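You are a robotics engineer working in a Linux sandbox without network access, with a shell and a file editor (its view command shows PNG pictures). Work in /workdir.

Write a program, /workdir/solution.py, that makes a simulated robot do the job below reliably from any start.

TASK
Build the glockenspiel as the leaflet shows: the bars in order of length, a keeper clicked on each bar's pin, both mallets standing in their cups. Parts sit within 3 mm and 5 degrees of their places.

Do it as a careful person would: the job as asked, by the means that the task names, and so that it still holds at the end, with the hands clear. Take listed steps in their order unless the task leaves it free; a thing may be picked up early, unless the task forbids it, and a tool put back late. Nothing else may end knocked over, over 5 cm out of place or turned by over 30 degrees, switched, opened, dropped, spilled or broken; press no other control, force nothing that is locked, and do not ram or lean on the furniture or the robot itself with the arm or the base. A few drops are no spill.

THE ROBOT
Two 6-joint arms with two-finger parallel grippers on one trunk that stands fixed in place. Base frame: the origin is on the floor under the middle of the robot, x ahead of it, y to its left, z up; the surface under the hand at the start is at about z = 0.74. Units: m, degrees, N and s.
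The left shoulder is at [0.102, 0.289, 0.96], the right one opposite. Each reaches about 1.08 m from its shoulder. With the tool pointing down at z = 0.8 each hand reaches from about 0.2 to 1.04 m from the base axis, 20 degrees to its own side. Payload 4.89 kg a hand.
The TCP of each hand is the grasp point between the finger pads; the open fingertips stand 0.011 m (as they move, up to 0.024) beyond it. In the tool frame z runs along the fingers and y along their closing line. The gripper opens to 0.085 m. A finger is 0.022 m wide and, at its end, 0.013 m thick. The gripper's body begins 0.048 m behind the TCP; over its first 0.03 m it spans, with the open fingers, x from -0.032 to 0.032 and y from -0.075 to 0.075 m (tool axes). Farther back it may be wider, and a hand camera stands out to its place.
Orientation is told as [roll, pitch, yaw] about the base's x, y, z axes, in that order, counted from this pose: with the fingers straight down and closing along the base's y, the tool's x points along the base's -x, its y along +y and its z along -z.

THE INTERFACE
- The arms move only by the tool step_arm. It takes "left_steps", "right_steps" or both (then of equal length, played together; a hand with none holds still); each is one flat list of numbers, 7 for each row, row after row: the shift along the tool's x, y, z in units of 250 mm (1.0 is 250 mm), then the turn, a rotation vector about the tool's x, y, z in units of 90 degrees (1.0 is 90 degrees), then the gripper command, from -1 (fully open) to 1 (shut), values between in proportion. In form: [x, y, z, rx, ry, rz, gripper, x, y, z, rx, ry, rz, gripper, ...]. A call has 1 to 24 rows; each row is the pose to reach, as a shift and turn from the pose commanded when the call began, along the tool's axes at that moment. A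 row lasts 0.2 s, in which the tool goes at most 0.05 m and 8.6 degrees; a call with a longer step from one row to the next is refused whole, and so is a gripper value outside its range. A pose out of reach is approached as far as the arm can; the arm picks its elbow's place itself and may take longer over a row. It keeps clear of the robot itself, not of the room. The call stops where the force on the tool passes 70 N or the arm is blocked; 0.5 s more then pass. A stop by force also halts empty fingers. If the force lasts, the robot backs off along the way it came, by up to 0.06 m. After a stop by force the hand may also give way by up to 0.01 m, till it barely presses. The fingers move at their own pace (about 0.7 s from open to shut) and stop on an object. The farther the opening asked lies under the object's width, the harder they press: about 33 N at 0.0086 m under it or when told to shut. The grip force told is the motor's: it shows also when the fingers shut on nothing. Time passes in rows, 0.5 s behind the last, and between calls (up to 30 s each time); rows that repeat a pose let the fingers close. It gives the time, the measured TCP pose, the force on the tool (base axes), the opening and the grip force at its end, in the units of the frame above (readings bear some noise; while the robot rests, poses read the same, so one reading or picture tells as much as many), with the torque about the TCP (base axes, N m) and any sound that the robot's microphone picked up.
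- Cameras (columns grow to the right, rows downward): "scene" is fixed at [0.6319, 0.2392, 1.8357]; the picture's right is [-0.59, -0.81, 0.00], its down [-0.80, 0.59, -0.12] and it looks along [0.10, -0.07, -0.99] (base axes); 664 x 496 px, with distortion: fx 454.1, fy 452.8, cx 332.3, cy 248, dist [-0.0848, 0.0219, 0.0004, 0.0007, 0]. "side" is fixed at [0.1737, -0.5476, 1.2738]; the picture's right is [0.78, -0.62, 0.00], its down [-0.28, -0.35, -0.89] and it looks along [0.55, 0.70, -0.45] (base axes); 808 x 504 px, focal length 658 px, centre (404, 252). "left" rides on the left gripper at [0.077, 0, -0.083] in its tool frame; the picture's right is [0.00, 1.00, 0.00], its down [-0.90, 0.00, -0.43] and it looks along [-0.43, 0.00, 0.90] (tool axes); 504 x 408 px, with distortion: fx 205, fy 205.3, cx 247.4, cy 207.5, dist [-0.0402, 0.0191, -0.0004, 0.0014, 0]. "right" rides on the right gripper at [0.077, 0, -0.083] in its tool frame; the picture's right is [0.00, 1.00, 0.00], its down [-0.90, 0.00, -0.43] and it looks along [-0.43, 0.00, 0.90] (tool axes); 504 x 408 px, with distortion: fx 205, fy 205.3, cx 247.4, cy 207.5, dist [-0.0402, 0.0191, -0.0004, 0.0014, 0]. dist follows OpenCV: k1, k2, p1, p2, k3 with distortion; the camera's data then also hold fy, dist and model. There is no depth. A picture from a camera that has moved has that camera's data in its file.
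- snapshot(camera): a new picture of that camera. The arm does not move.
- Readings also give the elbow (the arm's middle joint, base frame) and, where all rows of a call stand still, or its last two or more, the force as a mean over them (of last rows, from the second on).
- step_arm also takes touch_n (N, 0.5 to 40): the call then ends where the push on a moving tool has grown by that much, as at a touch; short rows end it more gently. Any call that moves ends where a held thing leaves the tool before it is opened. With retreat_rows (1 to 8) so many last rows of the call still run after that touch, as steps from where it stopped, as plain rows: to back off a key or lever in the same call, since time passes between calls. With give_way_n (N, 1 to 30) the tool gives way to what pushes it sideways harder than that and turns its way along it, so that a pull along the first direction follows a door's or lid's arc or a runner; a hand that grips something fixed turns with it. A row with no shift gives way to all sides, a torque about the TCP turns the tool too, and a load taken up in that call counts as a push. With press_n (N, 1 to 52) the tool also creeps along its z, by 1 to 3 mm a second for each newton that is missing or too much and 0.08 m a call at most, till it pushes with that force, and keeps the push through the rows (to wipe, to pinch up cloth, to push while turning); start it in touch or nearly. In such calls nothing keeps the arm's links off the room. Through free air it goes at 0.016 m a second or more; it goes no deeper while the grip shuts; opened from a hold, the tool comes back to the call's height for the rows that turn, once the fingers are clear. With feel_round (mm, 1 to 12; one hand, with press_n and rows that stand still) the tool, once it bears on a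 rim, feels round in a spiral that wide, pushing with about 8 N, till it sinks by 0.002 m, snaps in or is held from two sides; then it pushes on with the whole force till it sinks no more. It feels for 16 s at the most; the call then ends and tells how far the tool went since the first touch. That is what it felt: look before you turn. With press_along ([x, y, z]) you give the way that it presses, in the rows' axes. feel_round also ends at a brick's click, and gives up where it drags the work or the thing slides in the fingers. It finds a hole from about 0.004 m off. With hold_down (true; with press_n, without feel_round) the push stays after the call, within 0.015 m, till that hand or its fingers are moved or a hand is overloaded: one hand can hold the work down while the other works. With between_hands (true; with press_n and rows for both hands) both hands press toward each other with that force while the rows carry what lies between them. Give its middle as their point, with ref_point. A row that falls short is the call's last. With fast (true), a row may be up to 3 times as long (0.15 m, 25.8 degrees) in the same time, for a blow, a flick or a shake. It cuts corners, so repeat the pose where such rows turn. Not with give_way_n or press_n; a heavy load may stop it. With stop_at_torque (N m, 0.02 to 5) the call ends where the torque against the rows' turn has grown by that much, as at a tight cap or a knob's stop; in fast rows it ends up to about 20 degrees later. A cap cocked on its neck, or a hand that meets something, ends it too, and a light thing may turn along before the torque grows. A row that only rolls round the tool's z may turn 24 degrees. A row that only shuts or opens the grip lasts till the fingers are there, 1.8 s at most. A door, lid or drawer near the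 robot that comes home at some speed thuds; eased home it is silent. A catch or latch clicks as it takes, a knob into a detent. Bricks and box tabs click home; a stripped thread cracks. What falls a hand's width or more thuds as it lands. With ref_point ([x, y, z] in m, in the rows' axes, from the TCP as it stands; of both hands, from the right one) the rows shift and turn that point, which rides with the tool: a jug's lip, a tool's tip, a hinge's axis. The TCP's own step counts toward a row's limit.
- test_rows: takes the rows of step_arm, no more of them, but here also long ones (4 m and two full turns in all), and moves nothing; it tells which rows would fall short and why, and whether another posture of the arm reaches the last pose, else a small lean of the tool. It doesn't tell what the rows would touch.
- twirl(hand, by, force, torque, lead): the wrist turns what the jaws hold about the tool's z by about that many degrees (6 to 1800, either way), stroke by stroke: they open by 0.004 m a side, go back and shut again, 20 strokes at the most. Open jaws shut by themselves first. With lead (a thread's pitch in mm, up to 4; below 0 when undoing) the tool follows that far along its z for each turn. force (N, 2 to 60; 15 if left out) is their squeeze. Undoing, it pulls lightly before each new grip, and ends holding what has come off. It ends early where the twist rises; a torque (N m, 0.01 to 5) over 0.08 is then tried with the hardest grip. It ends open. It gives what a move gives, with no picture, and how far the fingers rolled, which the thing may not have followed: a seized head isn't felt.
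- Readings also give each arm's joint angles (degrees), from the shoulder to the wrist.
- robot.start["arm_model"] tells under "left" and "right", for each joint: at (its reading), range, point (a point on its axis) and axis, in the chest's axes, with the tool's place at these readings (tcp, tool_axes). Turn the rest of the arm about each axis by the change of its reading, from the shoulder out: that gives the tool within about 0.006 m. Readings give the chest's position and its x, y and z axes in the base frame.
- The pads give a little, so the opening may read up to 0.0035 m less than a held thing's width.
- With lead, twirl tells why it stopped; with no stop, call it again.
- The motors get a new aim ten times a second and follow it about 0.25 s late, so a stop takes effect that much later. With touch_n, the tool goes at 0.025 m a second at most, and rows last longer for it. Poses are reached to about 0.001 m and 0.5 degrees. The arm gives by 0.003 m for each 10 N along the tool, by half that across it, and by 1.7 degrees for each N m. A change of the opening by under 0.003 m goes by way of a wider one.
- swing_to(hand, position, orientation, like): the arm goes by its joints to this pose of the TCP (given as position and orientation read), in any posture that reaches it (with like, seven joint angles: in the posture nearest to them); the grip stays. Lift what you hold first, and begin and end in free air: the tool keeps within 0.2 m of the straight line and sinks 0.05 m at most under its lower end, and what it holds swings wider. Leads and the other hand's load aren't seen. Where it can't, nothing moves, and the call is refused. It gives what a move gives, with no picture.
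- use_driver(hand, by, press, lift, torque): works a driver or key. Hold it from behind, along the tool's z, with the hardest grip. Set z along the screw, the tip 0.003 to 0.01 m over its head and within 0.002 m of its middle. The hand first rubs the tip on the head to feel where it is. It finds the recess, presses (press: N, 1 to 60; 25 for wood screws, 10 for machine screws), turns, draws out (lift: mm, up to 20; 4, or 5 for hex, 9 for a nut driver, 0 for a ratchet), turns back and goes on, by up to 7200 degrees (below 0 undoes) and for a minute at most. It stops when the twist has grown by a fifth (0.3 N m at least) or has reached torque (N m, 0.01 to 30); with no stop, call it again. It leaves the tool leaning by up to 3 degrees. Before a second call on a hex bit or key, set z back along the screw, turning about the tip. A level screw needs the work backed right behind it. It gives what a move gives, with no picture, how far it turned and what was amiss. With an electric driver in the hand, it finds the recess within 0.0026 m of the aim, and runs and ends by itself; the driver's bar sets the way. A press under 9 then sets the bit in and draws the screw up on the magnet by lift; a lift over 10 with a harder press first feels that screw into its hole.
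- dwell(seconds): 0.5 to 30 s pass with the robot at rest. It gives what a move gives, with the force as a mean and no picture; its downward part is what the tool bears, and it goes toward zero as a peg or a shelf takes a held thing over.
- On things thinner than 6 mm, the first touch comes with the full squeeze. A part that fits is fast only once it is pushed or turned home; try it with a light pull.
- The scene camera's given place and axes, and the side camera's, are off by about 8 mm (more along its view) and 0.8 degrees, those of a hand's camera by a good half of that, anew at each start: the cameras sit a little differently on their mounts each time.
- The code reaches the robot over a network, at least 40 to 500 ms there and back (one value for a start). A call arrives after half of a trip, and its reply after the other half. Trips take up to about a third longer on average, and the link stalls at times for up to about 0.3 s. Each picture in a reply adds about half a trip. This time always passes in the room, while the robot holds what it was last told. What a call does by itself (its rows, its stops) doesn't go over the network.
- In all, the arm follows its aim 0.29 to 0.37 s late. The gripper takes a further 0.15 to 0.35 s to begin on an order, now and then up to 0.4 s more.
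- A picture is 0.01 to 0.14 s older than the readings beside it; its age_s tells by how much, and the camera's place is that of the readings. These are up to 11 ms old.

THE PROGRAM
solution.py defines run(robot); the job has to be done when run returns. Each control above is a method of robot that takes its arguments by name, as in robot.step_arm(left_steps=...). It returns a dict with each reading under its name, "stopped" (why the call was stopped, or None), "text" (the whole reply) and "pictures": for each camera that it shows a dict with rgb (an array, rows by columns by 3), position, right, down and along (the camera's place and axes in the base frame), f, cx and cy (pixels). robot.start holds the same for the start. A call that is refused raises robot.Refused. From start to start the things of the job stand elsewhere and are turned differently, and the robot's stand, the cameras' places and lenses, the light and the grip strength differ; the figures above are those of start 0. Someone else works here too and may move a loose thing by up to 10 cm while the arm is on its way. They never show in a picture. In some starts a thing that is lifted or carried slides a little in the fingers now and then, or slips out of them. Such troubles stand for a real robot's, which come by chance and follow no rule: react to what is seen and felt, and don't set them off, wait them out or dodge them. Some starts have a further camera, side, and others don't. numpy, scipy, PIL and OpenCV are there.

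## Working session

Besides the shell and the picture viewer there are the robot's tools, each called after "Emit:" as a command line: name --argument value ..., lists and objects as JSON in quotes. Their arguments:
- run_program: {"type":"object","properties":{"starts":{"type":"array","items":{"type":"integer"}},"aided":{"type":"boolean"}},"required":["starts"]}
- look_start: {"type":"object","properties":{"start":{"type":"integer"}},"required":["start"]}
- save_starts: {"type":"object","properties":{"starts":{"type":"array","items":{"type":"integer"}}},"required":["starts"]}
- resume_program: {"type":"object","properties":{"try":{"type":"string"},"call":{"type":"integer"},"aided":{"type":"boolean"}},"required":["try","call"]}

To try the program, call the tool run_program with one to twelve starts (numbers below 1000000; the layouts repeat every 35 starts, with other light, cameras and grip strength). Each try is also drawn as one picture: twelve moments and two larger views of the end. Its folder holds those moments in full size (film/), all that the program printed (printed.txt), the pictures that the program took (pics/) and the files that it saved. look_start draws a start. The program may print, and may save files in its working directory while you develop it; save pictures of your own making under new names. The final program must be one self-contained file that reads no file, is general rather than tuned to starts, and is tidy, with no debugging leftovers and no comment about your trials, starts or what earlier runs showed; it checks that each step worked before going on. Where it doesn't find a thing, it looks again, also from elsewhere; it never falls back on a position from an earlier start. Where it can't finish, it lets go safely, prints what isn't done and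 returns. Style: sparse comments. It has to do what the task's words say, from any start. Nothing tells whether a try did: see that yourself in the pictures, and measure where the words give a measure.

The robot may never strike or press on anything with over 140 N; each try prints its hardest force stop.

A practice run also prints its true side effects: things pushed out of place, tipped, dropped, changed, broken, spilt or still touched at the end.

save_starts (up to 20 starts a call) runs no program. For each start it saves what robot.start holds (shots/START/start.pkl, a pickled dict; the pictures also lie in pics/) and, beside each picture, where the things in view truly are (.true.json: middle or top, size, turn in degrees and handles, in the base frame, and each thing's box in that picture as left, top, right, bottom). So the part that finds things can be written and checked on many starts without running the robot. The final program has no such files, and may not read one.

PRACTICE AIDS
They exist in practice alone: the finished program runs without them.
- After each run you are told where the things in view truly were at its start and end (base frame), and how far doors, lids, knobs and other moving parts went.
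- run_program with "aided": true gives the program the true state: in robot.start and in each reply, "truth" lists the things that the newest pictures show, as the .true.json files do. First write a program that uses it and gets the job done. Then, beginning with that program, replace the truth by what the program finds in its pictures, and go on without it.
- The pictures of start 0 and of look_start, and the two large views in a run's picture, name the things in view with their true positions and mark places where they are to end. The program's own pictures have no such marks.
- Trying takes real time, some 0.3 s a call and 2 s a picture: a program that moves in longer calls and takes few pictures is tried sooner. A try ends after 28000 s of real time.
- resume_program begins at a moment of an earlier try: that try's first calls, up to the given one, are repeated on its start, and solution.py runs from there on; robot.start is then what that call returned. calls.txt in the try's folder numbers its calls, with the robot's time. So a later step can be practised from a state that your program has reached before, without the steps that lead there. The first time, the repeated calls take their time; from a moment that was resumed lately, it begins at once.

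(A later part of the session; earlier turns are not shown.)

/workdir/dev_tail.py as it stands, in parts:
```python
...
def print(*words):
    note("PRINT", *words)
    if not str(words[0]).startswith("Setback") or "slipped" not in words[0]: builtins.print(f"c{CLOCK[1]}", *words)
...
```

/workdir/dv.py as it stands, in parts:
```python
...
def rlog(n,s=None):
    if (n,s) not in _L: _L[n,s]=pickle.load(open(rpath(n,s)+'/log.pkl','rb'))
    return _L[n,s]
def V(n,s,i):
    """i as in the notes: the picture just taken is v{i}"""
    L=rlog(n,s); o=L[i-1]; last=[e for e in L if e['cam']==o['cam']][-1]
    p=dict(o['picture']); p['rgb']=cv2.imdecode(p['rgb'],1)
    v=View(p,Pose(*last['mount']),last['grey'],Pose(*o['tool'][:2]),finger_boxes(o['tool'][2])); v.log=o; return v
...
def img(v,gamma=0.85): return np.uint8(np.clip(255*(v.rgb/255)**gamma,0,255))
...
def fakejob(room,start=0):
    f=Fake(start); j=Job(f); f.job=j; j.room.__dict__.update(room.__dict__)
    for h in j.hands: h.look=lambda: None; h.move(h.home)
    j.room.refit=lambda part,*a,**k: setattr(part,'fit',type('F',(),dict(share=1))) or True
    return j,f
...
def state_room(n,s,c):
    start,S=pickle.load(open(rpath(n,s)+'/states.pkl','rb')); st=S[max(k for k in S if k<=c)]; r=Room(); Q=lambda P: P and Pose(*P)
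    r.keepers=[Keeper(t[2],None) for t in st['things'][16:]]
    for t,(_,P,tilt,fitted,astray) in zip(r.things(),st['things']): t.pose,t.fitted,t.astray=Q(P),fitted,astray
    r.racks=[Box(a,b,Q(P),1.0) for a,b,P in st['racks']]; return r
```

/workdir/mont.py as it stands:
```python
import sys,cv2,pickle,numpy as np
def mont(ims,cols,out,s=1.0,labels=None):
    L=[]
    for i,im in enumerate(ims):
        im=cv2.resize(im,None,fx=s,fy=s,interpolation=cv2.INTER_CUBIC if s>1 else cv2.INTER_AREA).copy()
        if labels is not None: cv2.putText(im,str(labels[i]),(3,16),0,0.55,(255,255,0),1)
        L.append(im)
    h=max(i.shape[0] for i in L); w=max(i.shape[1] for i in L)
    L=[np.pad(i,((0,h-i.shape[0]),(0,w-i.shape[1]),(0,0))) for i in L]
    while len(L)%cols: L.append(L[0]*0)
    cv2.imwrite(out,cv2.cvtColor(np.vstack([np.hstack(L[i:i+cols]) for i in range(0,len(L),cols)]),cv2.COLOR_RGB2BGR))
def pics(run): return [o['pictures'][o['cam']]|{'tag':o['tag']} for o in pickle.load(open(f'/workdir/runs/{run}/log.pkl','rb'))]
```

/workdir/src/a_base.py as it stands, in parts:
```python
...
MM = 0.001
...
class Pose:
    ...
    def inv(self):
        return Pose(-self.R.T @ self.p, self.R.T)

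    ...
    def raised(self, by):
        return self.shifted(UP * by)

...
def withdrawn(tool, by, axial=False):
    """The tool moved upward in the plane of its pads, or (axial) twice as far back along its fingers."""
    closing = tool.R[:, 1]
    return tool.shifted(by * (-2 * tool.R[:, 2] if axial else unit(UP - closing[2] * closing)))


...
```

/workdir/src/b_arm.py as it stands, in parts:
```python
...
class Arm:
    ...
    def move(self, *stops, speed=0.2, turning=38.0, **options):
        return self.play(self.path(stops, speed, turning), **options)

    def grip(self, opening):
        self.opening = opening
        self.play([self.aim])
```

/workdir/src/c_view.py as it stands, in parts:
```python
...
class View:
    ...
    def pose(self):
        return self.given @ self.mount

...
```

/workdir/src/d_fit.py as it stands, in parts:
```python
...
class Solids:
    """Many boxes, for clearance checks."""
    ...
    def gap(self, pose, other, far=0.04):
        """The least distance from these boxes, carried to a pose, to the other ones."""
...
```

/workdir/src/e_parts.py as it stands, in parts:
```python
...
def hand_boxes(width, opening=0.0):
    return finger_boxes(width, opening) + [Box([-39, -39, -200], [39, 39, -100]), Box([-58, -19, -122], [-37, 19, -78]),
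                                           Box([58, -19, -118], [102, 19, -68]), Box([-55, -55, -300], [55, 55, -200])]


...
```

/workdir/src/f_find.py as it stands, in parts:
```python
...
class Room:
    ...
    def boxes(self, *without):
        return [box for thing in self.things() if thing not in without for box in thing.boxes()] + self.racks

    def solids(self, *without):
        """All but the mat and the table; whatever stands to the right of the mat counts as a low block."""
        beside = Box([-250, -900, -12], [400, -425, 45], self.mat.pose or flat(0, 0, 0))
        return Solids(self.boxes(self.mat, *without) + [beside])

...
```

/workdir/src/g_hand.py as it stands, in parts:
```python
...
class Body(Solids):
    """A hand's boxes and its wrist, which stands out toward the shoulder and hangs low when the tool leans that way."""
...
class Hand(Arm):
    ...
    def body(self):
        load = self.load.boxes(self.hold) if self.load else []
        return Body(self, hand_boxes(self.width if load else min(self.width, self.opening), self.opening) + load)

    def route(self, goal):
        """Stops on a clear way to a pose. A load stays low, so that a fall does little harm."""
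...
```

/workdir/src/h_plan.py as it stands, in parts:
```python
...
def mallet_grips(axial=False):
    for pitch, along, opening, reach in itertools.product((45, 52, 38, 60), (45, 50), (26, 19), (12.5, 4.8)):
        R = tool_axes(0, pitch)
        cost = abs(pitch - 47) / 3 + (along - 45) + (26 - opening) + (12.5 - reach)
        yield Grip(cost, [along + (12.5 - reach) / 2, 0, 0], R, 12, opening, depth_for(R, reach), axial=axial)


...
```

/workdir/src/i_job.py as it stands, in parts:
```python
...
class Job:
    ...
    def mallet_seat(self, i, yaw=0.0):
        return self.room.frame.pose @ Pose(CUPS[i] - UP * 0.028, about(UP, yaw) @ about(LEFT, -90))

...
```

```bash
cd /workdir && sed -n 222,240p runs/029_start48/notes.txt | cut -c1-220; sed -n 288,330p runs/029_start48/notes.txt | cut -c1-200; tail -30 runs/029_start48/printed.txt | cut -c1-250; grep -h "mallet [01] " runs/029_start*/notes.txt runs/027_start*/notes.txt | cut -c1-100 | awk '{print $5,$7}' | tr '\n' ';'
```

```text
c393 t816 v94 steady [-0.27  0.11 31.84]
c394 t820 v94 lowered 0.001245 [2.4 1.7 2.2]
c396 t824 v94 state inspect []
c403 t836 v97 frame 0.82 2232 [-0.78 -0.01 -0.05]
c403 t836 v97 mallet 0 0.7285 2.94 [5.14 0.47 0.65]
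c403 t836 v97 mallet 1 0.7598 0.1221 [-0.4   0.01  0.66]
c403 t836 v97 pinned 0 [0.57 0.57 0.64]
c403 t836 v97 pinned 1 [0.6  0.56 0.67]
c403 t836 v97 pinned 2 [0.62 0.58 0.53]
c403 t836 v97 pinned 3 [0.56 0.56 0.46]
c403 t836 v97 pinned 4 [0.66 0.63 0.59]
c403 t836 v97 pinned 5 [0.78 0.64 0.61]
c403 t836 v97 pinned 6 [0.71 0.54 0.56]
c403 t836 v97 pinned 7 [0.3  0.25 0.29]
c403 t836 v97 state stand_mallet [0]
c405 t846 v98 pre mallet 0.7823 <[-0.   0.5 -1. ] [-0.  -0.  -0.1]>
c408 t852 v98 took 0.012 <[0.8 0.  0.1] [ 0.  -0.1  0. ]>
c411 t857 v98 state inspect []
c418 t870 v101 frame 0.8328 2235 [-0.03 -0.02 -0.16]
c437 t920 v106 pre mallet 0.8232 <[ 0.1 -0.2 -3.3] [ 0.1 -0.1  2.1]>
c437 t920 v106 PRINT Setback: the mallet has moved.
c437 t920 v106 state stand_mallet [0]
c441 t931 v108 mallet 0 0.7803 3.095 [-3.11  3.98  0.6 ]
c444 t942 v109 pre mallet 0.8296 <[ 0.1  0.3 -3.4] [-0.   0.  -0.3]>
c444 t942 v109 PRINT Setback: the mallet has moved.
c444 t942 v109 state stand_mallet [0]
c448 t953 v111 mallet 0 0.7938 3.203 [-3.12  3.88  0.53]
c451 t964 v112 pre mallet 0.8352 <[ 0.   0.3 -0.1] [-0.   0.  -0.6]>
c454 t971 v112 PRINT Setback: the fingers met something at the mallet.
c454 t971 v112 state stand_mallet [0]
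c458 t981 v114 mallet 0 0.7423 3.186 [-3.11  3.76  0.75]
c461 t992 v115 pre mallet 0.8961 <[-0.   0.2  1.4] [-0.  0. -1.]>
c464 t999 v115 took 0.012 <[ 1.1  0.  -0.7] [ 0. -0.  0.]>
c467 t1004 v115 state inspect []
c474 t1017 v118 frame 0.8333 2251 [-0.03  0.04 -0.19]
c474 t1017 v118 mallet 0 0.7417 0.0554 [0.04 0.23 0.83]
c474 t1017 v118 pinned 0 [0.58 0.56 0.7 ]
c474 t1017 v118 pinned 1 [0.61 0.57 0.7 ]
c474 t1017 v118 pinned 2 [0.58 0.59 0.59]
c474 t1017 v118 pinned 3 [0.6  0.53 0.49]
c474 t1017 v118 pinned 4 [0.71 0.65 0.6 ]
c474 t1017 v118 pinned 5 [0.73 0.61 0.62]
c474 t1017 v118 pinned 6 [0.7  0.58 0.58]
c474 t1017 v118 pinned 7 [0.3  0.24 0.31]
c475 t1021 v118 PRINT Not done: stand mallet 2 in its cup.
c427 Setback: there is no clear way for the left hand.
c427 Setback: there is no clear way for the left hand.
c427 Setback: there is no clear way for the left hand.
c427 Setback: there is no clear way for the left hand.
c427 Setback: there is no clear way for the left hand.
c427 Setback: there is no clear way for the left hand.
c427 Setback: there is no clear way for the left hand.
c427 Setback: there is no clear way for the left hand.
c427 Setback: there is no clear way for the left hand.
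c427 Setback: there is no clear way for the left hand.
c427 Setback: there is no clear way for the left hand.
c437 Setback: the mallet has moved.
c444 Setback: the mallet has moved.
c454 Setback: the fingers met something at the mallet.
c475 Not done: stand mallet 2 in its cup.
0 0.06573;1 0.2854;0 0.2485;1 0.122;0 0.3242;1 0.05745;0 0.3571;1 0.03355;0 0.3214;1 0.1061;0 0.2289;1 0.04145;0 0.3023;1 0.07388;0 0.1754;1 0.1746;0 0.1521;1 0.03606;0 0.2094;1 0.06881;0 2.94;1 0.1221;0 2.567;1 2.563;0 2.913;0 3.095;0 3.203;0 3.186;0 0.0554;0 0.2145;1 0.04508;0 0.2415;1 0.1373;0 0.2421;1 0.08051;mallet <[806.;0 0.2349;1 0.1687;0 0.2529;1 0.1302;0 2.927;1 0.14;0 0.2421;1 0.07425;0 0.09775;1 0.09875;0 3.138;1 2.817;0 3.031;1 0.3036;0 0.197;1 0.09481;0 0.3203;1 0.09669;0 0.2268;1 0.2557;0 0.1338;1 0.1565;
```

View /workdir/runs/029_start48/film.png

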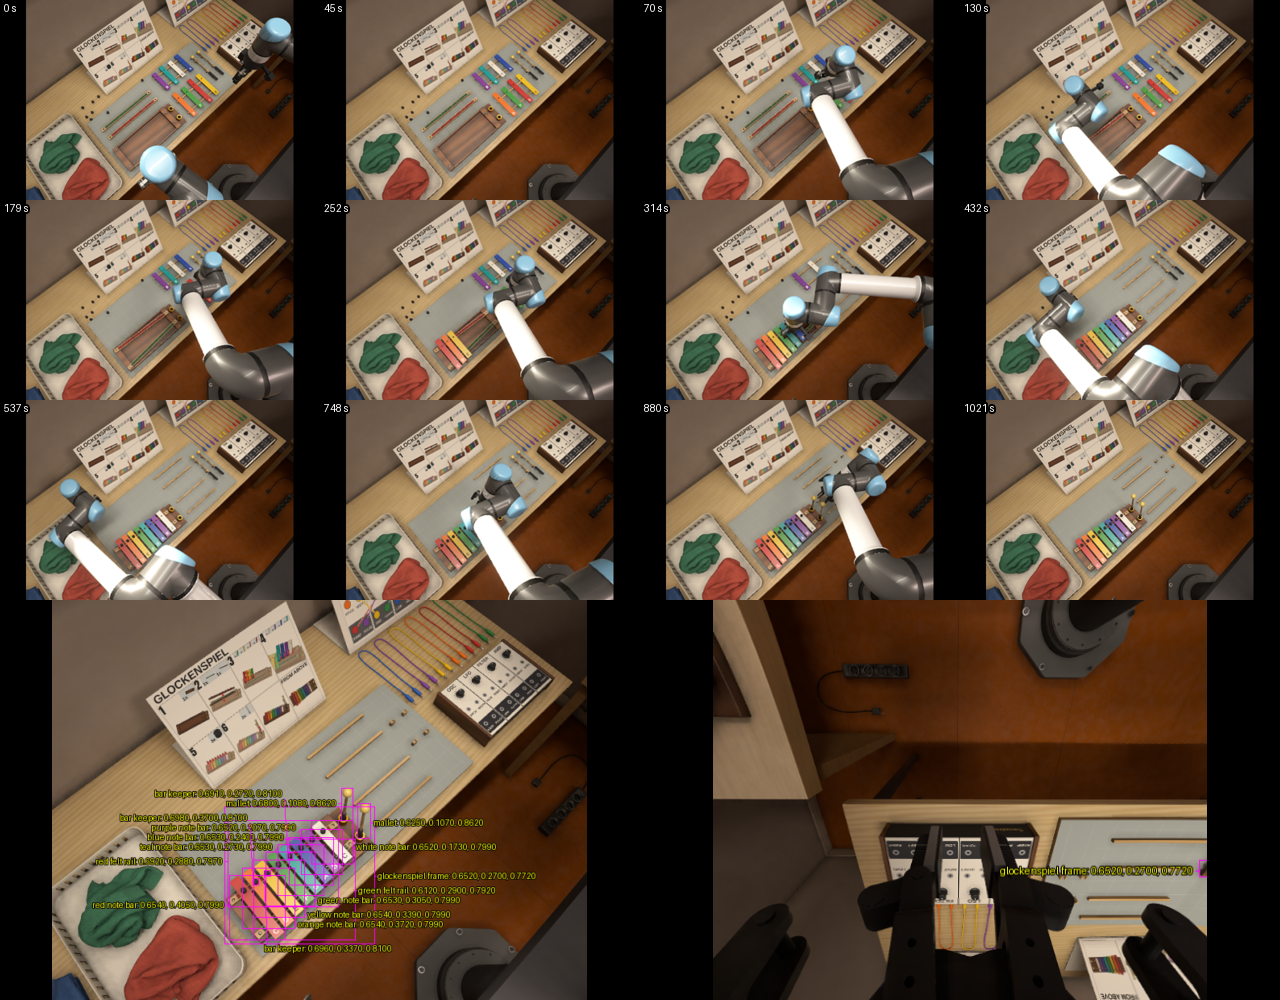

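```bash
cd /workdir && for d in runs/027_start* runs/029_start*; do echo "== $d"; awk '/state stand_mallet/{f=1} f' $d/notes.txt | grep -E "plan mallet|steady|lowered|mallet [01]|held|felt|PRINT" | grep -v "no clear way" | cut -c1-175 | head -12; done 2>&1 | grep -v "held False" | cut -c1-150
```

```text
== runs/027_start10
c339 t635 v86 plan mallet right 8.239 <[57.7  0.  12.7] [ 0. 45.  0.]v>
c342 t642 v87 pre mallet 0.8889 <[-0.7  0.1  0. ] [-0.  0.  0.]>
c350 t657 v88 steady [ 0.22  0.08 31.18]
c351 t660 v88 lowered 0.00078 [-0.2  0.6  2.1]
c353 t664 v88 plan mallet right 5.667 <[57.7  0.  12.7] [ 0. 45.  0.]v>
c355 t669 v89 pre mallet 0.9048 <[-0.5  0.4  0. ] [0.1 0.  0. ]>
c364 t685 v90 steady [-0.23 -0.12 31.48]
c365 t688 v90 lowered 0.001084 [ 0.3 -0.5  2.3]
c374 t704 v93 mallet 0 0.8 0.2415 [ 0.7  -0.32  1.23]
c374 t704 v93 mallet 1 0.7525 0.1373 [-0.18 -0.04  0.33]
== runs/027_start11
c969 t1867 v370 plan mallet right 7.468 <[57.7  0.  12.7] [ 0. 45.  0.]v>
c972 t1874 v371 pre mallet 0.8852 <[-1.   0.6  0. ] [0. 0. 0.]>
c980 t1886 v372 steady [ 0.35  0.11 30.96]
c981 t1890 v372 lowered 0.0007617 [ 0.1 -0.3  0.4]
c983 t1893 v372 plan mallet right 4.381 <[57.7  0.  12.7] [ 0. 45.  0.]v>
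c985 t1898 v373 pre mallet 0.8525 <[-0.8  0.5  0. ] [0. 0. 0.]>
c995 t1913 v374 steady [ 0.29  0.13 30.84]
c996 t1916 v374 lowered 0.001238 [-1.2  2.1  3.1]
c1005 t1931 v377 mallet 0 0.763 0.2421 [ 0.05 -0.7   1.44]
c1005 t1931 v377 mallet 1 0.7469 0.08051 [ 0.38 -0.38  1.  ]
== runs/027_start12
c375 t693 v100 pre mallet 0.8825 <[0.2 0.4 0. ] [0. 0. 0.]>
c389 t717 v103 found mallet 0 <[806.    0.3 758.6] [90.4 -1.1  0.1]> 0.9183 
c389 t717 v103 plan mallet left 8.367 <[69.2  0.  20.4] [ 0. 45.  0.]v>
c391 t722 v104 pre mallet 0.8986 <[ 0.1 -0.2 -0. ] [-0.1 -0.  -0. ]>
c399 t737 v105 steady [ 0.49 -0.08 31.38]
c400 t741 v105 lowered 0.00168 [ 0.4 -0.3  0.5]
c402 t744 v105 plan mallet right 12.56 <[55.7  0.  13.7] [ 0. 38.  0.]v>
c405 t751 v106 pre mallet 0.8889 <[-0.6 -0.1  0. ] [-0.  0.  0.]>
c414 t766 v107 steady [ 0.15  0.47 31.97]
c415 t770 v107 lowered 0.001471 [0.  0.8 2.1]
== runs/027_start13
c991 t2053 v374 plan mallet right 7.335 <[57.7  0.  12.7] [ 0. 45.  0.]v>
c994 t2060 v375 pre mallet 0.8923 <[-0.9  0.3  0. ] [-0.1  0.   0. ]>
c1002 t2075 v376 steady [-0.57 -0.19 31.73]
c1003 t2078 v376 lowered 0.0008314 [0.  0.  2.8]
c1005 t2082 v376 plan mallet right 5.667 <[57.7  0.  12.7] [ 0. 45.  0.]v>
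c1007 t2087 v377 pre mallet 0.8923 <[-1.   0.4  0. ] [-0.1  0.   0. ]>
c1015 t2102 v378 steady [ 0.59  0.35 30.55]
c1016 t2104 v378 lowered 0.02505 [-0.2 -1.4  0. ]
c1017 t2107 v378 lowered again 0.00105 [ 0.  -0.3  2.2]
c1026 t2122 v381 mallet 0 0.7408 0.2529 [ 0.82 -0.03  1.59]
== runs/027_start14
c1078 t2558 v420 plan mallet right 7.263 <[57.7  0.  12.7] [ 0. 45.  0.]v>
c1081 t2566 v421 pre mallet 0.8769 <[-0.8 -0.   0. ] [-0.1  0.   0. ]>
c1091 t2585 v422 steady [-0.55 -0.1  30.56]
c1092 t2587 v422 lowered 0.02746 [1.  1.  0.9]
c1093 t2591 v422 lowered again 0.002763 [2.8 1.2 4. ]
c1095 t2595 v422 plan mallet right 4.292 <[57.7  0.  12.7] [ 0. 45.  0.]v>
c1097 t2600 v423 pre mallet 0.8769 <[-1.   0.1  0. ] [-0.  0.  0.]>
c1106 t2618 v424 steady [ 0.28  0.13 31.1 ]
c1107 t2620 v424 lowered 0.0274 [1.  0.9 1.6]
c1108 t2621 v424 lowered again 0.0265 [ 0.5  0.2 -0.1]
== runs/027_start15
c883 t1819 v330 plan mallet right 7.2 <[57.7  0.  12.7] [ 0. 45.  0.]v>
c886 t1826 v331 pre mallet 0.9062 <[-0.8  0.4  0. ] [-0.  0.  0.]>
c895 t1842 v332 steady [ 0.47 -0.32 31.01]
c896 t1845 v332 lowered 0.001411 [-0.6  0.4  2.8]
c898 t1848 v332 plan mallet right 5.661 <[57.7  0.  12.7] [ 0. 45.  0.]v>
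c900 t1853 v333 pre mallet 0.8889 <[-0.7  0.3  0. ] [0.2 0.  0. ]>
c908 t1868 v334 steady [ 0.08 -0.15 31.26]
c909 t1872 v334 lowered 0.001356 [ 0.6 -0.1  2.5]
c918 t1887 v337 mallet 0 0.7478 0.09775 [ 0.08 -0.34  0.87]
c918 t1887 v337 mallet 1 0.735 0.09875 [ 0.33 -0.13  0.97]
== runs/027_start18
c1053 t2453 v396 plan mallet right 7.635 <[57.7  0.  12.7] [ 0. 45.  0.]v>
c1056 t2460 v397 pre mallet 0.8689 <[-0.6  0.3  0. ] [-0.  0.  0.]>
c1065 t2478 v398 steady [-0.12  0.29 31.92]
c1066 t2482 v398 lowered 0.0005229 [ 0.4 -0.6  3.2]
c1068 t2486 v398 plan mallet right 5.667 <[57.7  0.  12.7] [ 0. 45.  0.]v>
c1070 t2491 v399 pre mallet 0.8851 <[-0.6  0.2  0. ] [0.1 0.  0. ]>
c1078 t2508 v400 steady [-0.44  0.45 32.46]
c1079 t2512 v400 lowered 0.001362 [-0.5 -0.4  1.7]
c1088 t2529 v403 mallet 0 0.7364 3.138 [1.33 4.89 1.4 ]
c1088 t2529 v403 mallet 1 0.7241 2.817 [ 4.79 -0.2   0.93]
== runs/027_start19
c416 t802 v110 plan mallet right 7.236 <[57.7  0.  12.7] [ 0. 45.  0.]v>
c419 t809 v111 pre mallet 0.8571 <[-1.2  0.5  0. ] [0. 0. 0.]>
c427 t822 v112 steady [-0.23 -0.2  30.25]
c428 t826 v112 lowered 0.001153 [0.3 0.3 1.2]
c430 t829 v112 plan mallet right 5.667 <[57.7  0.  12.7] [ 0. 45.  0.]v>
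c432 t834 v113 pre mallet 0.8889 <[-1.1  0.8  0. ] [0. 0. 0.]>
c442 t850 v114 steady [-0.41  0.08 31.67]
c443 t854 v114 lowered 0.001366 [ 0.1 -1.2  0.7]
c452 t870 v117 mallet 0 0.7679 0.3203 [ 0.02 -0.17  1.32]
c452 t870 v117 mallet 1 0.7421 0.09669 [-0.04  0.54  0.77]
== runs/027_start4
c346 t614 v88 plan mallet right 7.642 <[57.7  0.  12.7] [ 0. 45.  0.]v>
c349 t621 v89 pre mallet 0.9048 <[-0.9  0.1  0. ] [0. 0. 0.]>
c357 t635 v90 steady [-0.    0.36 32.26]
c358 t638 v90 lowered 0.00116 [-0.3  0.2  1.5]
c360 t642 v90 plan mallet right 5.655 <[57.7  0.  12.7] [ 0. 45.  0.]v>
c362 t646 v91 pre mallet 0.9048 <[-0.1  0.3  0. ] [0.1 0.  0. ]>
c372 t662 v92 steady [ 0.22  0.21 31.13]
c373 t665 v92 lowered 0.001433 [ 0.1  0.1 -0.8]
c382 t680 v95 mallet 0 0.7412 0.2268 [ 0.13 -0.18  0.73]
c382 t680 v95 mallet 1 0.7338 0.2557 [ 0.37 -0.6   0.56]
== runs/027_start5
c353 t621 v92 plan mallet right 7.771 <[57.7  0.  12.7] [ 0. 45.  0.]v>
c356 t628 v93 pre mallet 0.873 <[-0.4  0.3  0. ] [-0.  0.  0.]>
c365 t642 v94 steady [-0.4  -0.02 31.08]
c366 t646 v94 lowered 0.0008814 [0.4 1.1 2.6]
c368 t649 v94 plan mallet right 5.667 <[57.7  0.  12.7] [ 0. 45.  0.]v>
c370 t654 v95 pre mallet 0.873 <[-0.6  0.3  0. ] [0.1 0.  0. ]>
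c379 t669 v96 steady [ 0.16 -0.05 31.24]
c380 t673 v96 lowered 0.001644 [0.9 0.1 1.2]
c389 t688 v99 mallet 0 0.7297 0.1338 [ 0.52 -0.73  0.95]
c389 t688 v99 mallet 1 0.7048 0.1565 [0.53 0.1  0.11]
== runs/029_start20
c361 t702 v90 plan mallet right 7.475 <[57.7  0.  12.7] [ 0. 45.  0.]v>
c364 t709 v91 pre mallet 0.9048 <[-0.8  0.2  0. ] [-0.2  0.   0. ]>
c372 t725 v92 steady [-0.4   0.41 30.58]
c373 t728 v92 lowered 0.001176 [ 0.7 -0.3  2.7]
c375 t732 v92 plan mallet right 5.667 <[57.7  0.  12.7] [ 0. 45.  0.]v>
c377 t737 v93 pre mallet 0.9048 <[-0.8  0.4  0. ] [-0.1  0.   0. ]>
c385 t753 v94 steady [-0.16 -0.17 31.17]
c386 t756 v94 lowered 0.007672 [-0.4  0.1 -0.1]
c387 t758 v94 lowered again 0.001372 [-0.2 -0.3  2.5]
c396 t774 v97 mallet 0 0.7729 0.06573 [ 0.09 -0.07  0.56]
== runs/029_start21
c545 t1153 v176 plan mallet right 7.799 <[57.7  0.  12.7] [ 0. 45.  0.]v>
c548 t1161 v177 pre mallet 0.8889 <[-1.   0.2  0. ] [0. 0. 0.]>
c556 t1176 v178 steady [ 0.14  0.67 31.63]
c557 t1180 v178 lowered 0.001531 [1.1 0.3 0.9]
c559 t1184 v178 plan mallet right 4.991 <[57.7  0.  12.7] [ 0. 45.  0.]v>
c561 t1189 v179 pre mallet 0.8413 <[-1.   0.6  0. ] [0. 0. 0.]>
c569 t1204 v180 steady [-0.34 -0.03 31.55]
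c570 t1208 v180 lowered 0.001052 [0.1 0.  1.2]
c579 t1224 v183 mallet 0 0.7246 0.2485 [ 0.26 -0.03  0.98]
c579 t1224 v183 mallet 1 0.7769 0.122 [-0.06  0.    0.36]
== runs/029_start22
c384 t894 v98 plan mallet right 7.935 <[57.7  0.  12.7] [ 0. 45.  0.]v>
c387 t903 v99 pre mallet 0.8983 <[-1.2 -0.   0. ] [-0.1  0.   0. ]>
c395 t921 v100 steady [-0.62  0.09 32.08]
c396 t925 v100 lowered 0.0008768 [0.7 0.3 1.7]
c398 t929 v100 plan mallet right 5.667 <[57.7  0.  12.7] [ 0. 45.  0.]v>
c400 t934 v101 pre mallet 0.8525 <[-0.1 -0.   0. ] [-0.2  0.   0. ]>
c407 t950 v102 held True [[0.6764 0.5683 31 [0.27 0.26 0.01] [-0.01  0.01  0.08]] [0.8611 0.7307 33 [ 3.5   0.26 -0.18] [-0.02  2.24  0.08]]]
c411 t956 v103 steady [-0.07  0.21 30.47]
c412 t958 v103 lowered 0.02587 [ 0.1 -0.3 -0.4]
c413 t962 v103 lowered again 0.00447 [-0.8 -3.   0.1]
== runs/029_start23
c504 t1206 v156 plan mallet right 7.346 <[57.7  0.  12.7] [ 0. 45.  0.]v>
c507 t1214 v157 pre mallet 0.873 <[-1.1  0.   0. ] [0.2 0.  0. ]>
c516 t1230 v158 steady [-0.45 -0.24 31.22]
c517 t1234 v158 lowered 0.001216 [-1.7 -0.2  1.9]
c519 t1238 v158 plan mallet right 5.485 <[57.7  0.  12.7] [ 0. 45.  0.]v>
c521 t1243 v159 pre mallet 0.8571 <[-1.  0.  0.] [0.1 0.  0. ]>
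c530 t1260 v160 steady [ 0.16  0.19 31.06]
c531 t1263 v160 lowered 0.001057 [0.5 0.3 2.1]
c540 t1280 v163 mallet 0 0.7379 0.3571 [0.02 0.39 1.65]
c540 t1280 v163 mallet 1 0.7638 0.03355 [-0.03 -0.09  1.23]
== runs/029_start24
c321 t588 v84 plan mallet right 12.03 <[55.7  0.  13.7] [ 0. 38.  0.]v>
c324 t596 v85 pre mallet 0.8852 <[-0.8 -0.1  0. ] [-0.  0.  0.]>
c334 t612 v86 steady [ 0.07 -0.74 30.31]
c335 t615 v86 lowered 0.001406 [ 0.9 -0.6  2.5]
c337 t619 v86 plan mallet right 6.297 <[57.7  0.  12.7] [ 0. 45.  0.]v>
c340 t625 v87 pre mallet 0.9016 <[-0.8  0.   0. ] [0.1 0.  0. ]>
c348 t639 v88 steady [ 0.35 -0.   30.21]
c349 t642 v88 lowered 0.0002147 [1.5 0.  2.6]
c358 t657 v91 mallet 0 0.7296 0.3214 [ 0.11 -0.05  1.4 ]
c358 t657 v91 mallet 1 0.7367 0.1061 [-0.1  -0.04  0.87]
== runs/029_start25
c357 t684 v100 plan mallet right 7.316 <[57.7  0.  12.7] [ 0. 45.  0.]v>
c360 t691 v101 pre mallet 0.8923 <[-1.2 -0.2  0. ] [0. 0. 0.]>
c369 t706 v102 steady [ 0.31  0.4  31.01]
c370 t710 v102 lowered 0.001011 [ 0.3 -0.1  1.1]
c372 t713 v102 plan mallet right 5.334 <[57.7  0.  12.7] [ 0. 45.  0.]v>
c374 t718 v103 pre mallet 0.8615 <[-1.3  0.   0. ] [0.1 0.  0. ]>
c383 t733 v104 steady [ 0.24 -0.1  30.76]
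c384 t737 v104 lowered 0.0005648 [2.1 0.8 1.9]
c393 t752 v107 mallet 0 0.8002 0.2289 [ 0.53 -0.49  1.51]
c393 t752 v107 mallet 1 0.7113 0.04145 [-0.02 -0.11  0.53]
== runs/029_start26
c371 t762 v97 plan mallet right 7.909 <[57.7  0.  12.7] [ 0. 45.  0.]v>
c374 t770 v98 pre mallet 0.8852 <[-0.6  0.   0. ] [-0.  0.  0.]>
c383 t786 v99 steady [-0.25 -0.38 30.6 ]
c384 t789 v99 lowered 0.001499 [ 0.1 -0.6  2.8]
c386 t793 v99 plan mallet right 5.386 <[57.7  0.  12.7] [ 0. 45.  0.]v>
c388 t798 v100 pre mallet 0.8852 <[-0.9 -0.2  0. ] [0.1 0.  0. ]>
c396 t813 v101 steady [ 0.21 -0.23 31.59]
c397 t815 v101 lowered 0.02459 [-0.4 -0.1  0.3]
c398 t818 v101 lowered again 0.0009941 [3.4 2.9 1.2]
c407 t835 v104 mallet 0 0.7603 0.3023 [ 0.33 -0.05  1.41]
== runs/029_start28
c60 t177 v28 plan mallet right 4.667 <[57.7  0.  12.7] [ 0. 45.  0.]v>
c63 t184 v29 pre mallet 0.9048 <[-0.5  0.2  0. ] [-0.1  0.   0. ]>
c70 t197 v30 steady [ 0.39 -0.33 31.38]
c71 t201 v30 lowered 0.00188 [-0.3 -1.3  2.8]
c73 t204 v30 plan mallet right 0.6667 <[57.7  0.  12.7] [ 0. 45.  0.]v>
c75 t210 v31 pre mallet 0.9048 <[-0.5  0.1  0. ] [-0.2  0.   0. ]>
c83 t224 v32 steady [-0.07 -0.15 30.06]
c84 t228 v32 lowered 0.001862 [ 0.4 -0.4  0.6]
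c93 t244 v35 mallet 0 0.7543 0.1754 [0.89 0.21 1.22]
c93 t244 v35 mallet 1 0.6904 0.1746 [ 0.86 -0.08  1.2 ]
== runs/029_start29
c334 t598 v86 plan mallet right 8.23 <[57.7  0.  12.7] [ 0. 45.  0.]v>
c337 t605 v87 pre mallet 0.8571 <[-0.8  0.2  0. ] [-0.1  0.   0. ]>
c345 t619 v88 steady [ 0.29 -0.04 31.3 ]
c346 t622 v88 lowered 0.001402 [0.4 0.2 3.8]
c348 t625 v88 plan mallet right 5.667 <[57.7  0.  12.7] [ 0. 45.  0.]v>
c350 t630 v89 pre mallet 0.8889 <[-0.6  0.4  0. ] [0.1 0.  0. ]>
c358 t644 v90 steady [-0.05 -0.13 31.71]
c359 t648 v90 lowered 0.001613 [ 0.7 -0.8  1.9]
c368 t662 v93 mallet 0 0.7437 0.1521 [ 0.6  -0.54  1.4 ]
c368 t662 v93 mallet 1 0.727 0.03606 [ 0.89 -0.24  1.14]
== runs/029_start46
c449 t936 v143 plan mallet right 8.009 <[57.7  0.  12.7] [ 0. 45.  0.]v>
c452 t943 v144 pre mallet 0.8413 <[-0.8  0.3  0. ] [-0.2  0.   0. ]>
c460 t957 v145 steady [-0.61  0.31 30.43]
c461 t960 v145 lowered 0.001726 [0.1 0.  3.3]
c463 t964 v145 plan mallet right 4.351 <[57.7  0.  12.7] [ 0. 45.  0.]v>
c465 t968 v146 pre mallet 0.8889 <[-1.   0.4  0. ] [-0.1  0.   0. ]>
c473 t983 v147 steady [-0.36 -0.32 31.14]
c474 t987 v147 lowered 0.001635 [0.  0.4 0.3]
c483 t1002 v150 mallet 0 0.7596 0.2094 [ 0.66 -0.43  1.46]
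c483 t1002 v150 mallet 1 0.7552 0.06881 [0.12 0.09 1.02]
== runs/029_start48
c368 t765 v90 plan mallet right 7.437 <[57.7  0.  12.7] [ 0. 45.  0.]v>
c371 t772 v91 pre mallet 0.8571 <[-0.9  0.3  0. ] [-0.  0.  0.]>
c380 t788 v92 steady [-0.09  0.48 30.75]
c381 t792 v92 lowered 0.001254 [2.  0.3 2.3]
c383 t796 v92 plan mallet right 4.23 <[57.7  0.  12.7] [ 0. 45.  0.]v>
c385 t800 v93 pre mallet 0.9048 <[-0.7  0.4  0. ] [0.1 0.  0. ]>
c393 t816 v94 steady [-0.27  0.11 31.84]
c394 t820 v94 lowered 0.001245 [2.4 1.7 2.2]
c403 t836 v97 mallet 0 0.7285 2.94 [5.14 0.47 0.65]
c403 t836 v97 mallet 1 0.7598 0.1221 [-0.4   0.01  0.66]
== runs/029_start53
c485 t1054 v121 plan mallet right 8.395 <[57.7  0.  12.7] [ 0. 45.  0.]v>
c488 t1061 v122 pre mallet 0.8889 <[-1.1  0.1  0. ] [0. 0. 0.]>
c496 t1075 v123 steady [ 0.61 -0.31 30.89]
c497 t1078 v123 lowered 0.001293 [0.5 0.2 2.6]
c499 t1082 v123 plan mallet right 5.667 <[57.7  0.  12.7] [ 0. 45.  0.]v>
c501 t1086 v124 pre mallet 0.9048 <[-0.9  0.3  0. ] [-0.2  0.   0. ]>
c509 t1101 v125 steady [-0.11  0.2  31.2 ]
c510 t1103 v125 lowered 0.0262 [-0.8  0.2 -0.3]
c511 t1106 v125 lowered again 0.001699 [ 2.1 -0.4  4. ]
c520 t1121 v128 mallet 0 0.7619 0.2145 [0.16 0.02 2.  ]
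```

```bash
cd /workdir && sed -n 405,432p runs/029_start48/calls.txt | cut -c1-200; cat > t20.py <<'E'
exec(open('dv.py').read())
r=state_room(29,48,427)
j,f=fakejob(r,13)
for m in r.mallets: print(m.pose,m.fitted,m.astray)
for h in j.hands: print(h.name,h.aim)
m=j.room.mallets[1]
seats=[(abs(yaw)/10,j.mallet_seat(1,yaw)) for yaw in (0,25,-25,50,-50,80)]
lean=m.pose@seats[0][1].inv()
for cost,seat in seats:
    m.pose=lean@seat
    plan=j.planner.plan(m,mallet_grips(axial=True),[(cost,seat)],spread=10*MM,limit=60)
    if plan:
        h=plan.hand; h.opening=plan.grip.opening
        goal=withdrawn(m.pose@plan.grip.tool,0.03,True)
        print(cost,h.name,j.planner.cost,goal,[round(h.body().gap(goal.raised(z),j.room.solids())*1e3,1) for z in (0,.03,.06,.09,.12,.15,.2)])
        try: print(h.route(goal))
        except Trouble as t: print(t)
    else: print(cost,None)
E
python3 t20.py
```

```text
405 846.0 s snapshot
406 848.0 s step_arm
407 850.5 s step_arm
408 852.0 s step_arm
409 853.5 s step_arm
410 855.3 s step_arm
411 857.4 s step_arm
412 863.7 s step_arm
413 865.2 s step_arm
414 865.4 s snapshot
415 867.5 s step_arm
416 867.7 s snapshot
417 870.0 s step_arm
418 870.2 s snapshot
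419 880.0 s step_arm
420 881.2 s step_arm
421 881.5 s snapshot
422 883.5 s step_arm
423 886.0 s step_arm
424 887.7 s step_arm
425 888.8 s step_arm
426 890.3 s step_arm
427 892.4 s step_arm
428 904.5 s step_arm
429 905.8 s step_arm
430 906.0 s snapshot
431 908.1 s step_arm
432 908.3 s snapshot
<[679.9 108.9 760.4] [ -0.7 -90.    0. ]> True False
<[619.9 109.5 761.6] [-26.4 -87.4  25.7]> False False
right <[ 430. -500. 1030.] [-0.  0.  0.]>
left <[ 430.  500. 1030.] [0. 0. 0.]>
0.0 right 5.726666802565244 <[569.1 108.1 868.9] [ -1.8 -42.7   1.5]> [26.8, 28.0, 29.2, 23.9, 27.4, 40.0, 40.0]
[<[569.1 108.1 868.9] [ -1.8 -42.7   1.5]>]
2.5 right 3.6128558568277285 <[573.7  84.8 863.2] [ 22.4 -43.3   2.7]> [26.8, 27.6, 28.5, 22.8, 23.7, 40.0, 40.0]
[<[573.7  84.8 863.2] [ 22.4 -43.3   2.7]>]
2.5 right 8.226666802565246 <[574.5 131.3 869.1] [-25.7 -42.4   0. ]> [26.8, 28.1, 29.5, 24.3, 27.8, 40.0, 40.0]
[<[542.4  -9.  904.9] [-18.9 -32.8  -3.7]>, <[545.6   5.  904. ] [-19.5 -33.8  -3.4]>, <[568.1 103.2 904. ] [-24.2 -40.5  -0.9]>, <[571.3 117.3 880. ] [-25.  -41.5  -0.5]>, <[574.5 131.3 869.1] [-25.7 -42.4   0. ]>]
5.0 right 5.666666666666667 <[588.   65.7 862.3] [ 46.8 -44.3   3.5]> [26.8, 27.1, 27.4, 21.3, 21.6, 40.0, 40.0]
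[<[588.   65.7 862.3] [ 46.8 -44.3   3.5]>]
5.0 right 5.666666666666667 <[589.1 150.1 863.9] [-49.7 -42.7  -1.4]> [26.8, 28.0, 29.2, 23.9, 25.2, 40.0, 40.0]
[<[ 443.8 -443.5 1016. ] [-4.3 -2.5 -2.7]>, <[ 578.7  107.7 1016. ] [-45.5 -39.7  -4. ]>, <[ 585.6  136.  1000. ] [-48.3 -41.7  -2.4]>, <[589.1 150.1 976. ] [-49.7 -42.7  -1.4]>, <[589.1 150.1 863.9] [-49.7 -42.7  -1.4]>]
8.0 right 8.666666666666666 <[613.7  53.4 861. ] [ 76.8 -45.6   3.5]> [26.8, 26.4, 26.0, 19.2, 19.5, 40.0, 40.0]
[<[613.7  53.4 861. ] [ 76.8 -45.6   3.5]>]<sys>:0: UserWarning: Gimbal lock detected. Setting third angle to zero since it is not possible to uniquely determine all angles.
```

```bash
cd /workdir && cat > t20.py <<'E'
exec(open('dv.py').read())
import warnings; warnings.simplefilter('ignore')
L=rlog(29,48)
for i in range(92,106): o=L[i-1]; print(i,o['cam'],o['call'],Pose(*o['tool'][:2]))
r=state_room(29,48,427)
j,f=fakejob(r,13)
h=j.hands[1]; o=L[101]; h.opening=0.024; h.move(Pose(*o['tool'][:2])); 
m=j.room.mallets[1]
print([round(h.body().gap(h.aim.raised(z),j.room.solids())*1e3,1) for z in (0,.03,.06,.09,.12,.15,.2)])
seats=[(abs(yaw)/10,j.mallet_seat(1,yaw)) for yaw in (0,25,-25,50,-50,80)]
lean=m.pose@seats[0][1].inv()
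for cost,seat in seats:
    m.pose=lean@seat
    plan=j.planner.plan(m,mallet_grips(axial=True),[(cost,seat)],spread=10*MM,limit=60)
    if plan:
        h=plan.hand; h.opening=plan.grip.opening
        goal=withdrawn(m.pose@plan.grip.tool,0.03,True)
        print(cost,h.name,j.planner.cost,goal,[round(h.body().gap(goal.raised(z),j.room.solids())*1e3,1) for z in (0,.03,.06,.09,.12,.15,.2)])
        try: print(h.route(goal))
        except Trouble as t: print(t)
    else: print(cost,None)
E
python3 t20.py
```

```text
92 right 378 <[669.5 103.5 854.9] [ 23.9 -45.4   0.3]>
93 right 385 <[ 697.3 -246.6  810.6] [-0.3 44.9 -0.2]>
94 right 392 <[609.  103.8 856.4] [ 23.9 -45.2   0.1]>
95 left 399 <[ 617.3  139.8 1052.3] [ 0.2 -5.9 -5.2]>
96 left 401 <[ 656.7  220.4 1006.2] [0.2 5.  0. ]>
97 left 403 <[ 659.1  361.3 1006.5] [0.2 5.  0. ]>
98 left 405 <[674.3  55.8 863. ] [ 76.3 -44.2   3.8]>
99 left 414 <[ 616.9  138.4 1053.2] [ 0.1 -5.5 -5.5]>
100 left 416 <[ 656.8  220.1 1006.6] [ 0.1  5.  -0.1]>
101 left 418 <[ 658.4  360.9 1005.1] [ 0.1  4.9 -0.1]>
102 left 421 <[666.1  55.1 862.6] [ 81.3 -43.9  -3. ]>
103 left 430 <[ 614.7  139.3 1050.8] [ 0.2 -6.  -5.6]>
104 left 432 <[ 654.6  221.2 1005.5] [0.1 4.8 0. ]>
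105 left 434 <[ 656.6  360.4 1005.7] [0.1 4.8 0. ]>
[24.2, 22.9, 21.6, 12.3, 14.5, 36.0, 40.0]
0.0 left 5.726666802565244 <[569.1 108.1 868.9] [ -1.8 -42.7   1.5]> [26.7, 27.9, 29.1, 23.8, 27.3, 40.0, 40.0]
[<[596.1  55.1 862.6] [ 81.3 -43.9  -3. ]>, <[499.1 108.1 868.9] [ -1.8 -42.7   1.5]>, <[569.1 108.1 868.9] [ -1.8 -42.7   1.5]>]
2.5 left 3.6128558568277285 <[573.7  84.8 863.2] [ 22.4 -43.3   2.7]> [26.7, 27.5, 28.4, 22.7, 23.6, 40.0, 40.0]
there is no clear way for the left hand
2.5 left 8.226666802565246 <[574.5 131.3 869.1] [-25.7 -42.4   0. ]> [26.7, 28.0, 29.4, 24.2, 27.7, 40.0, 40.0]
there is no clear way for the left hand
5.0 left 5.666666666666667 <[588.   65.7 862.3] [ 46.8 -44.3   3.5]> [26.7, 27.0, 27.3, 21.2, 21.5, 40.0, 40.0]
[<[666.1  55.1 976. ] [ 81.3 -43.9  -3. ]>, <[ 660.1   55.9 1000. ] [ 78.6 -43.7  -2.5]>, <[ 606.    63.3 1000. ] [ 54.9 -43.5   1.8]>, <[600.   64.1 992. ] [ 52.2 -43.8   2.3]>, <[588.   65.7 944. ] [ 46.8 -44.3   3.5]>, <[588.   65.7 862.3] [ 46.8 -44.3   3.5]>]
5.0 left 5.666666666666667 <[589.1 150.1 863.9] [-49.7 -42.7  -1.4]> [26.7, 27.9, 29.1, 23.9, 25.1, 40.0, 40.0]
there is no clear way for the left hand
8.0 left 8.666666666666666 <[613.7  53.4 861. ] [ 76.8 -45.6   3.5]> [26.7, 26.3, 26.0, 19.1, 19.3, 40.0, 40.0]
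[<[666.1  55.1 992. ] [ 81.3 -43.9  -3. ]>, <[639.9  54.2 992. ] [ 79.1 -44.8   0.2]>, <[613.7  53.4 944. ] [ 76.8 -45.6   3.5]>, <[613.7  53.4 861. ] [ 76.8 -45.6   3.5]>]
```

```bash
cd /workdir && cat > t20.py <<'E'
exec(open('dv.py').read())
import warnings; warnings.simplefilter('ignore')
L=rlog(29,48)
r=state_room(29,48,403)
j,f=fakejob(r,13)
h=j.hands[1]; o=L[97]; P=Pose(*o['tool'][:2])
m=j.room.mallets
for back in (0,0.02,0.04,0.06):
    Q=P@Pose([0,0,back])
    B=Body(h,hand_boxes(0.012,0.026))
    print(back,round(B.gap(Q,Solids(m[1].boxes()))*1e3,1), round(B.gap(Q,j.room.solids(m[0],m[1]))*1e3,1),round(B.gap(Q,Solids(m[0].boxes()[2:]))*1e3,1))
ims=[]
for i in (95,98,99,102,103,106):
    v=V(29,48,i); ims.append(img(v))
mont(ims,3,'my/a.png',1.0)
E
python3 t20.py
```

```text
0 34.0 40.0 40.0
0.02 28.8 38.5 34.8
0.04 16.1 21.1 19.2
0.06 6.6 5.7 3.9
```

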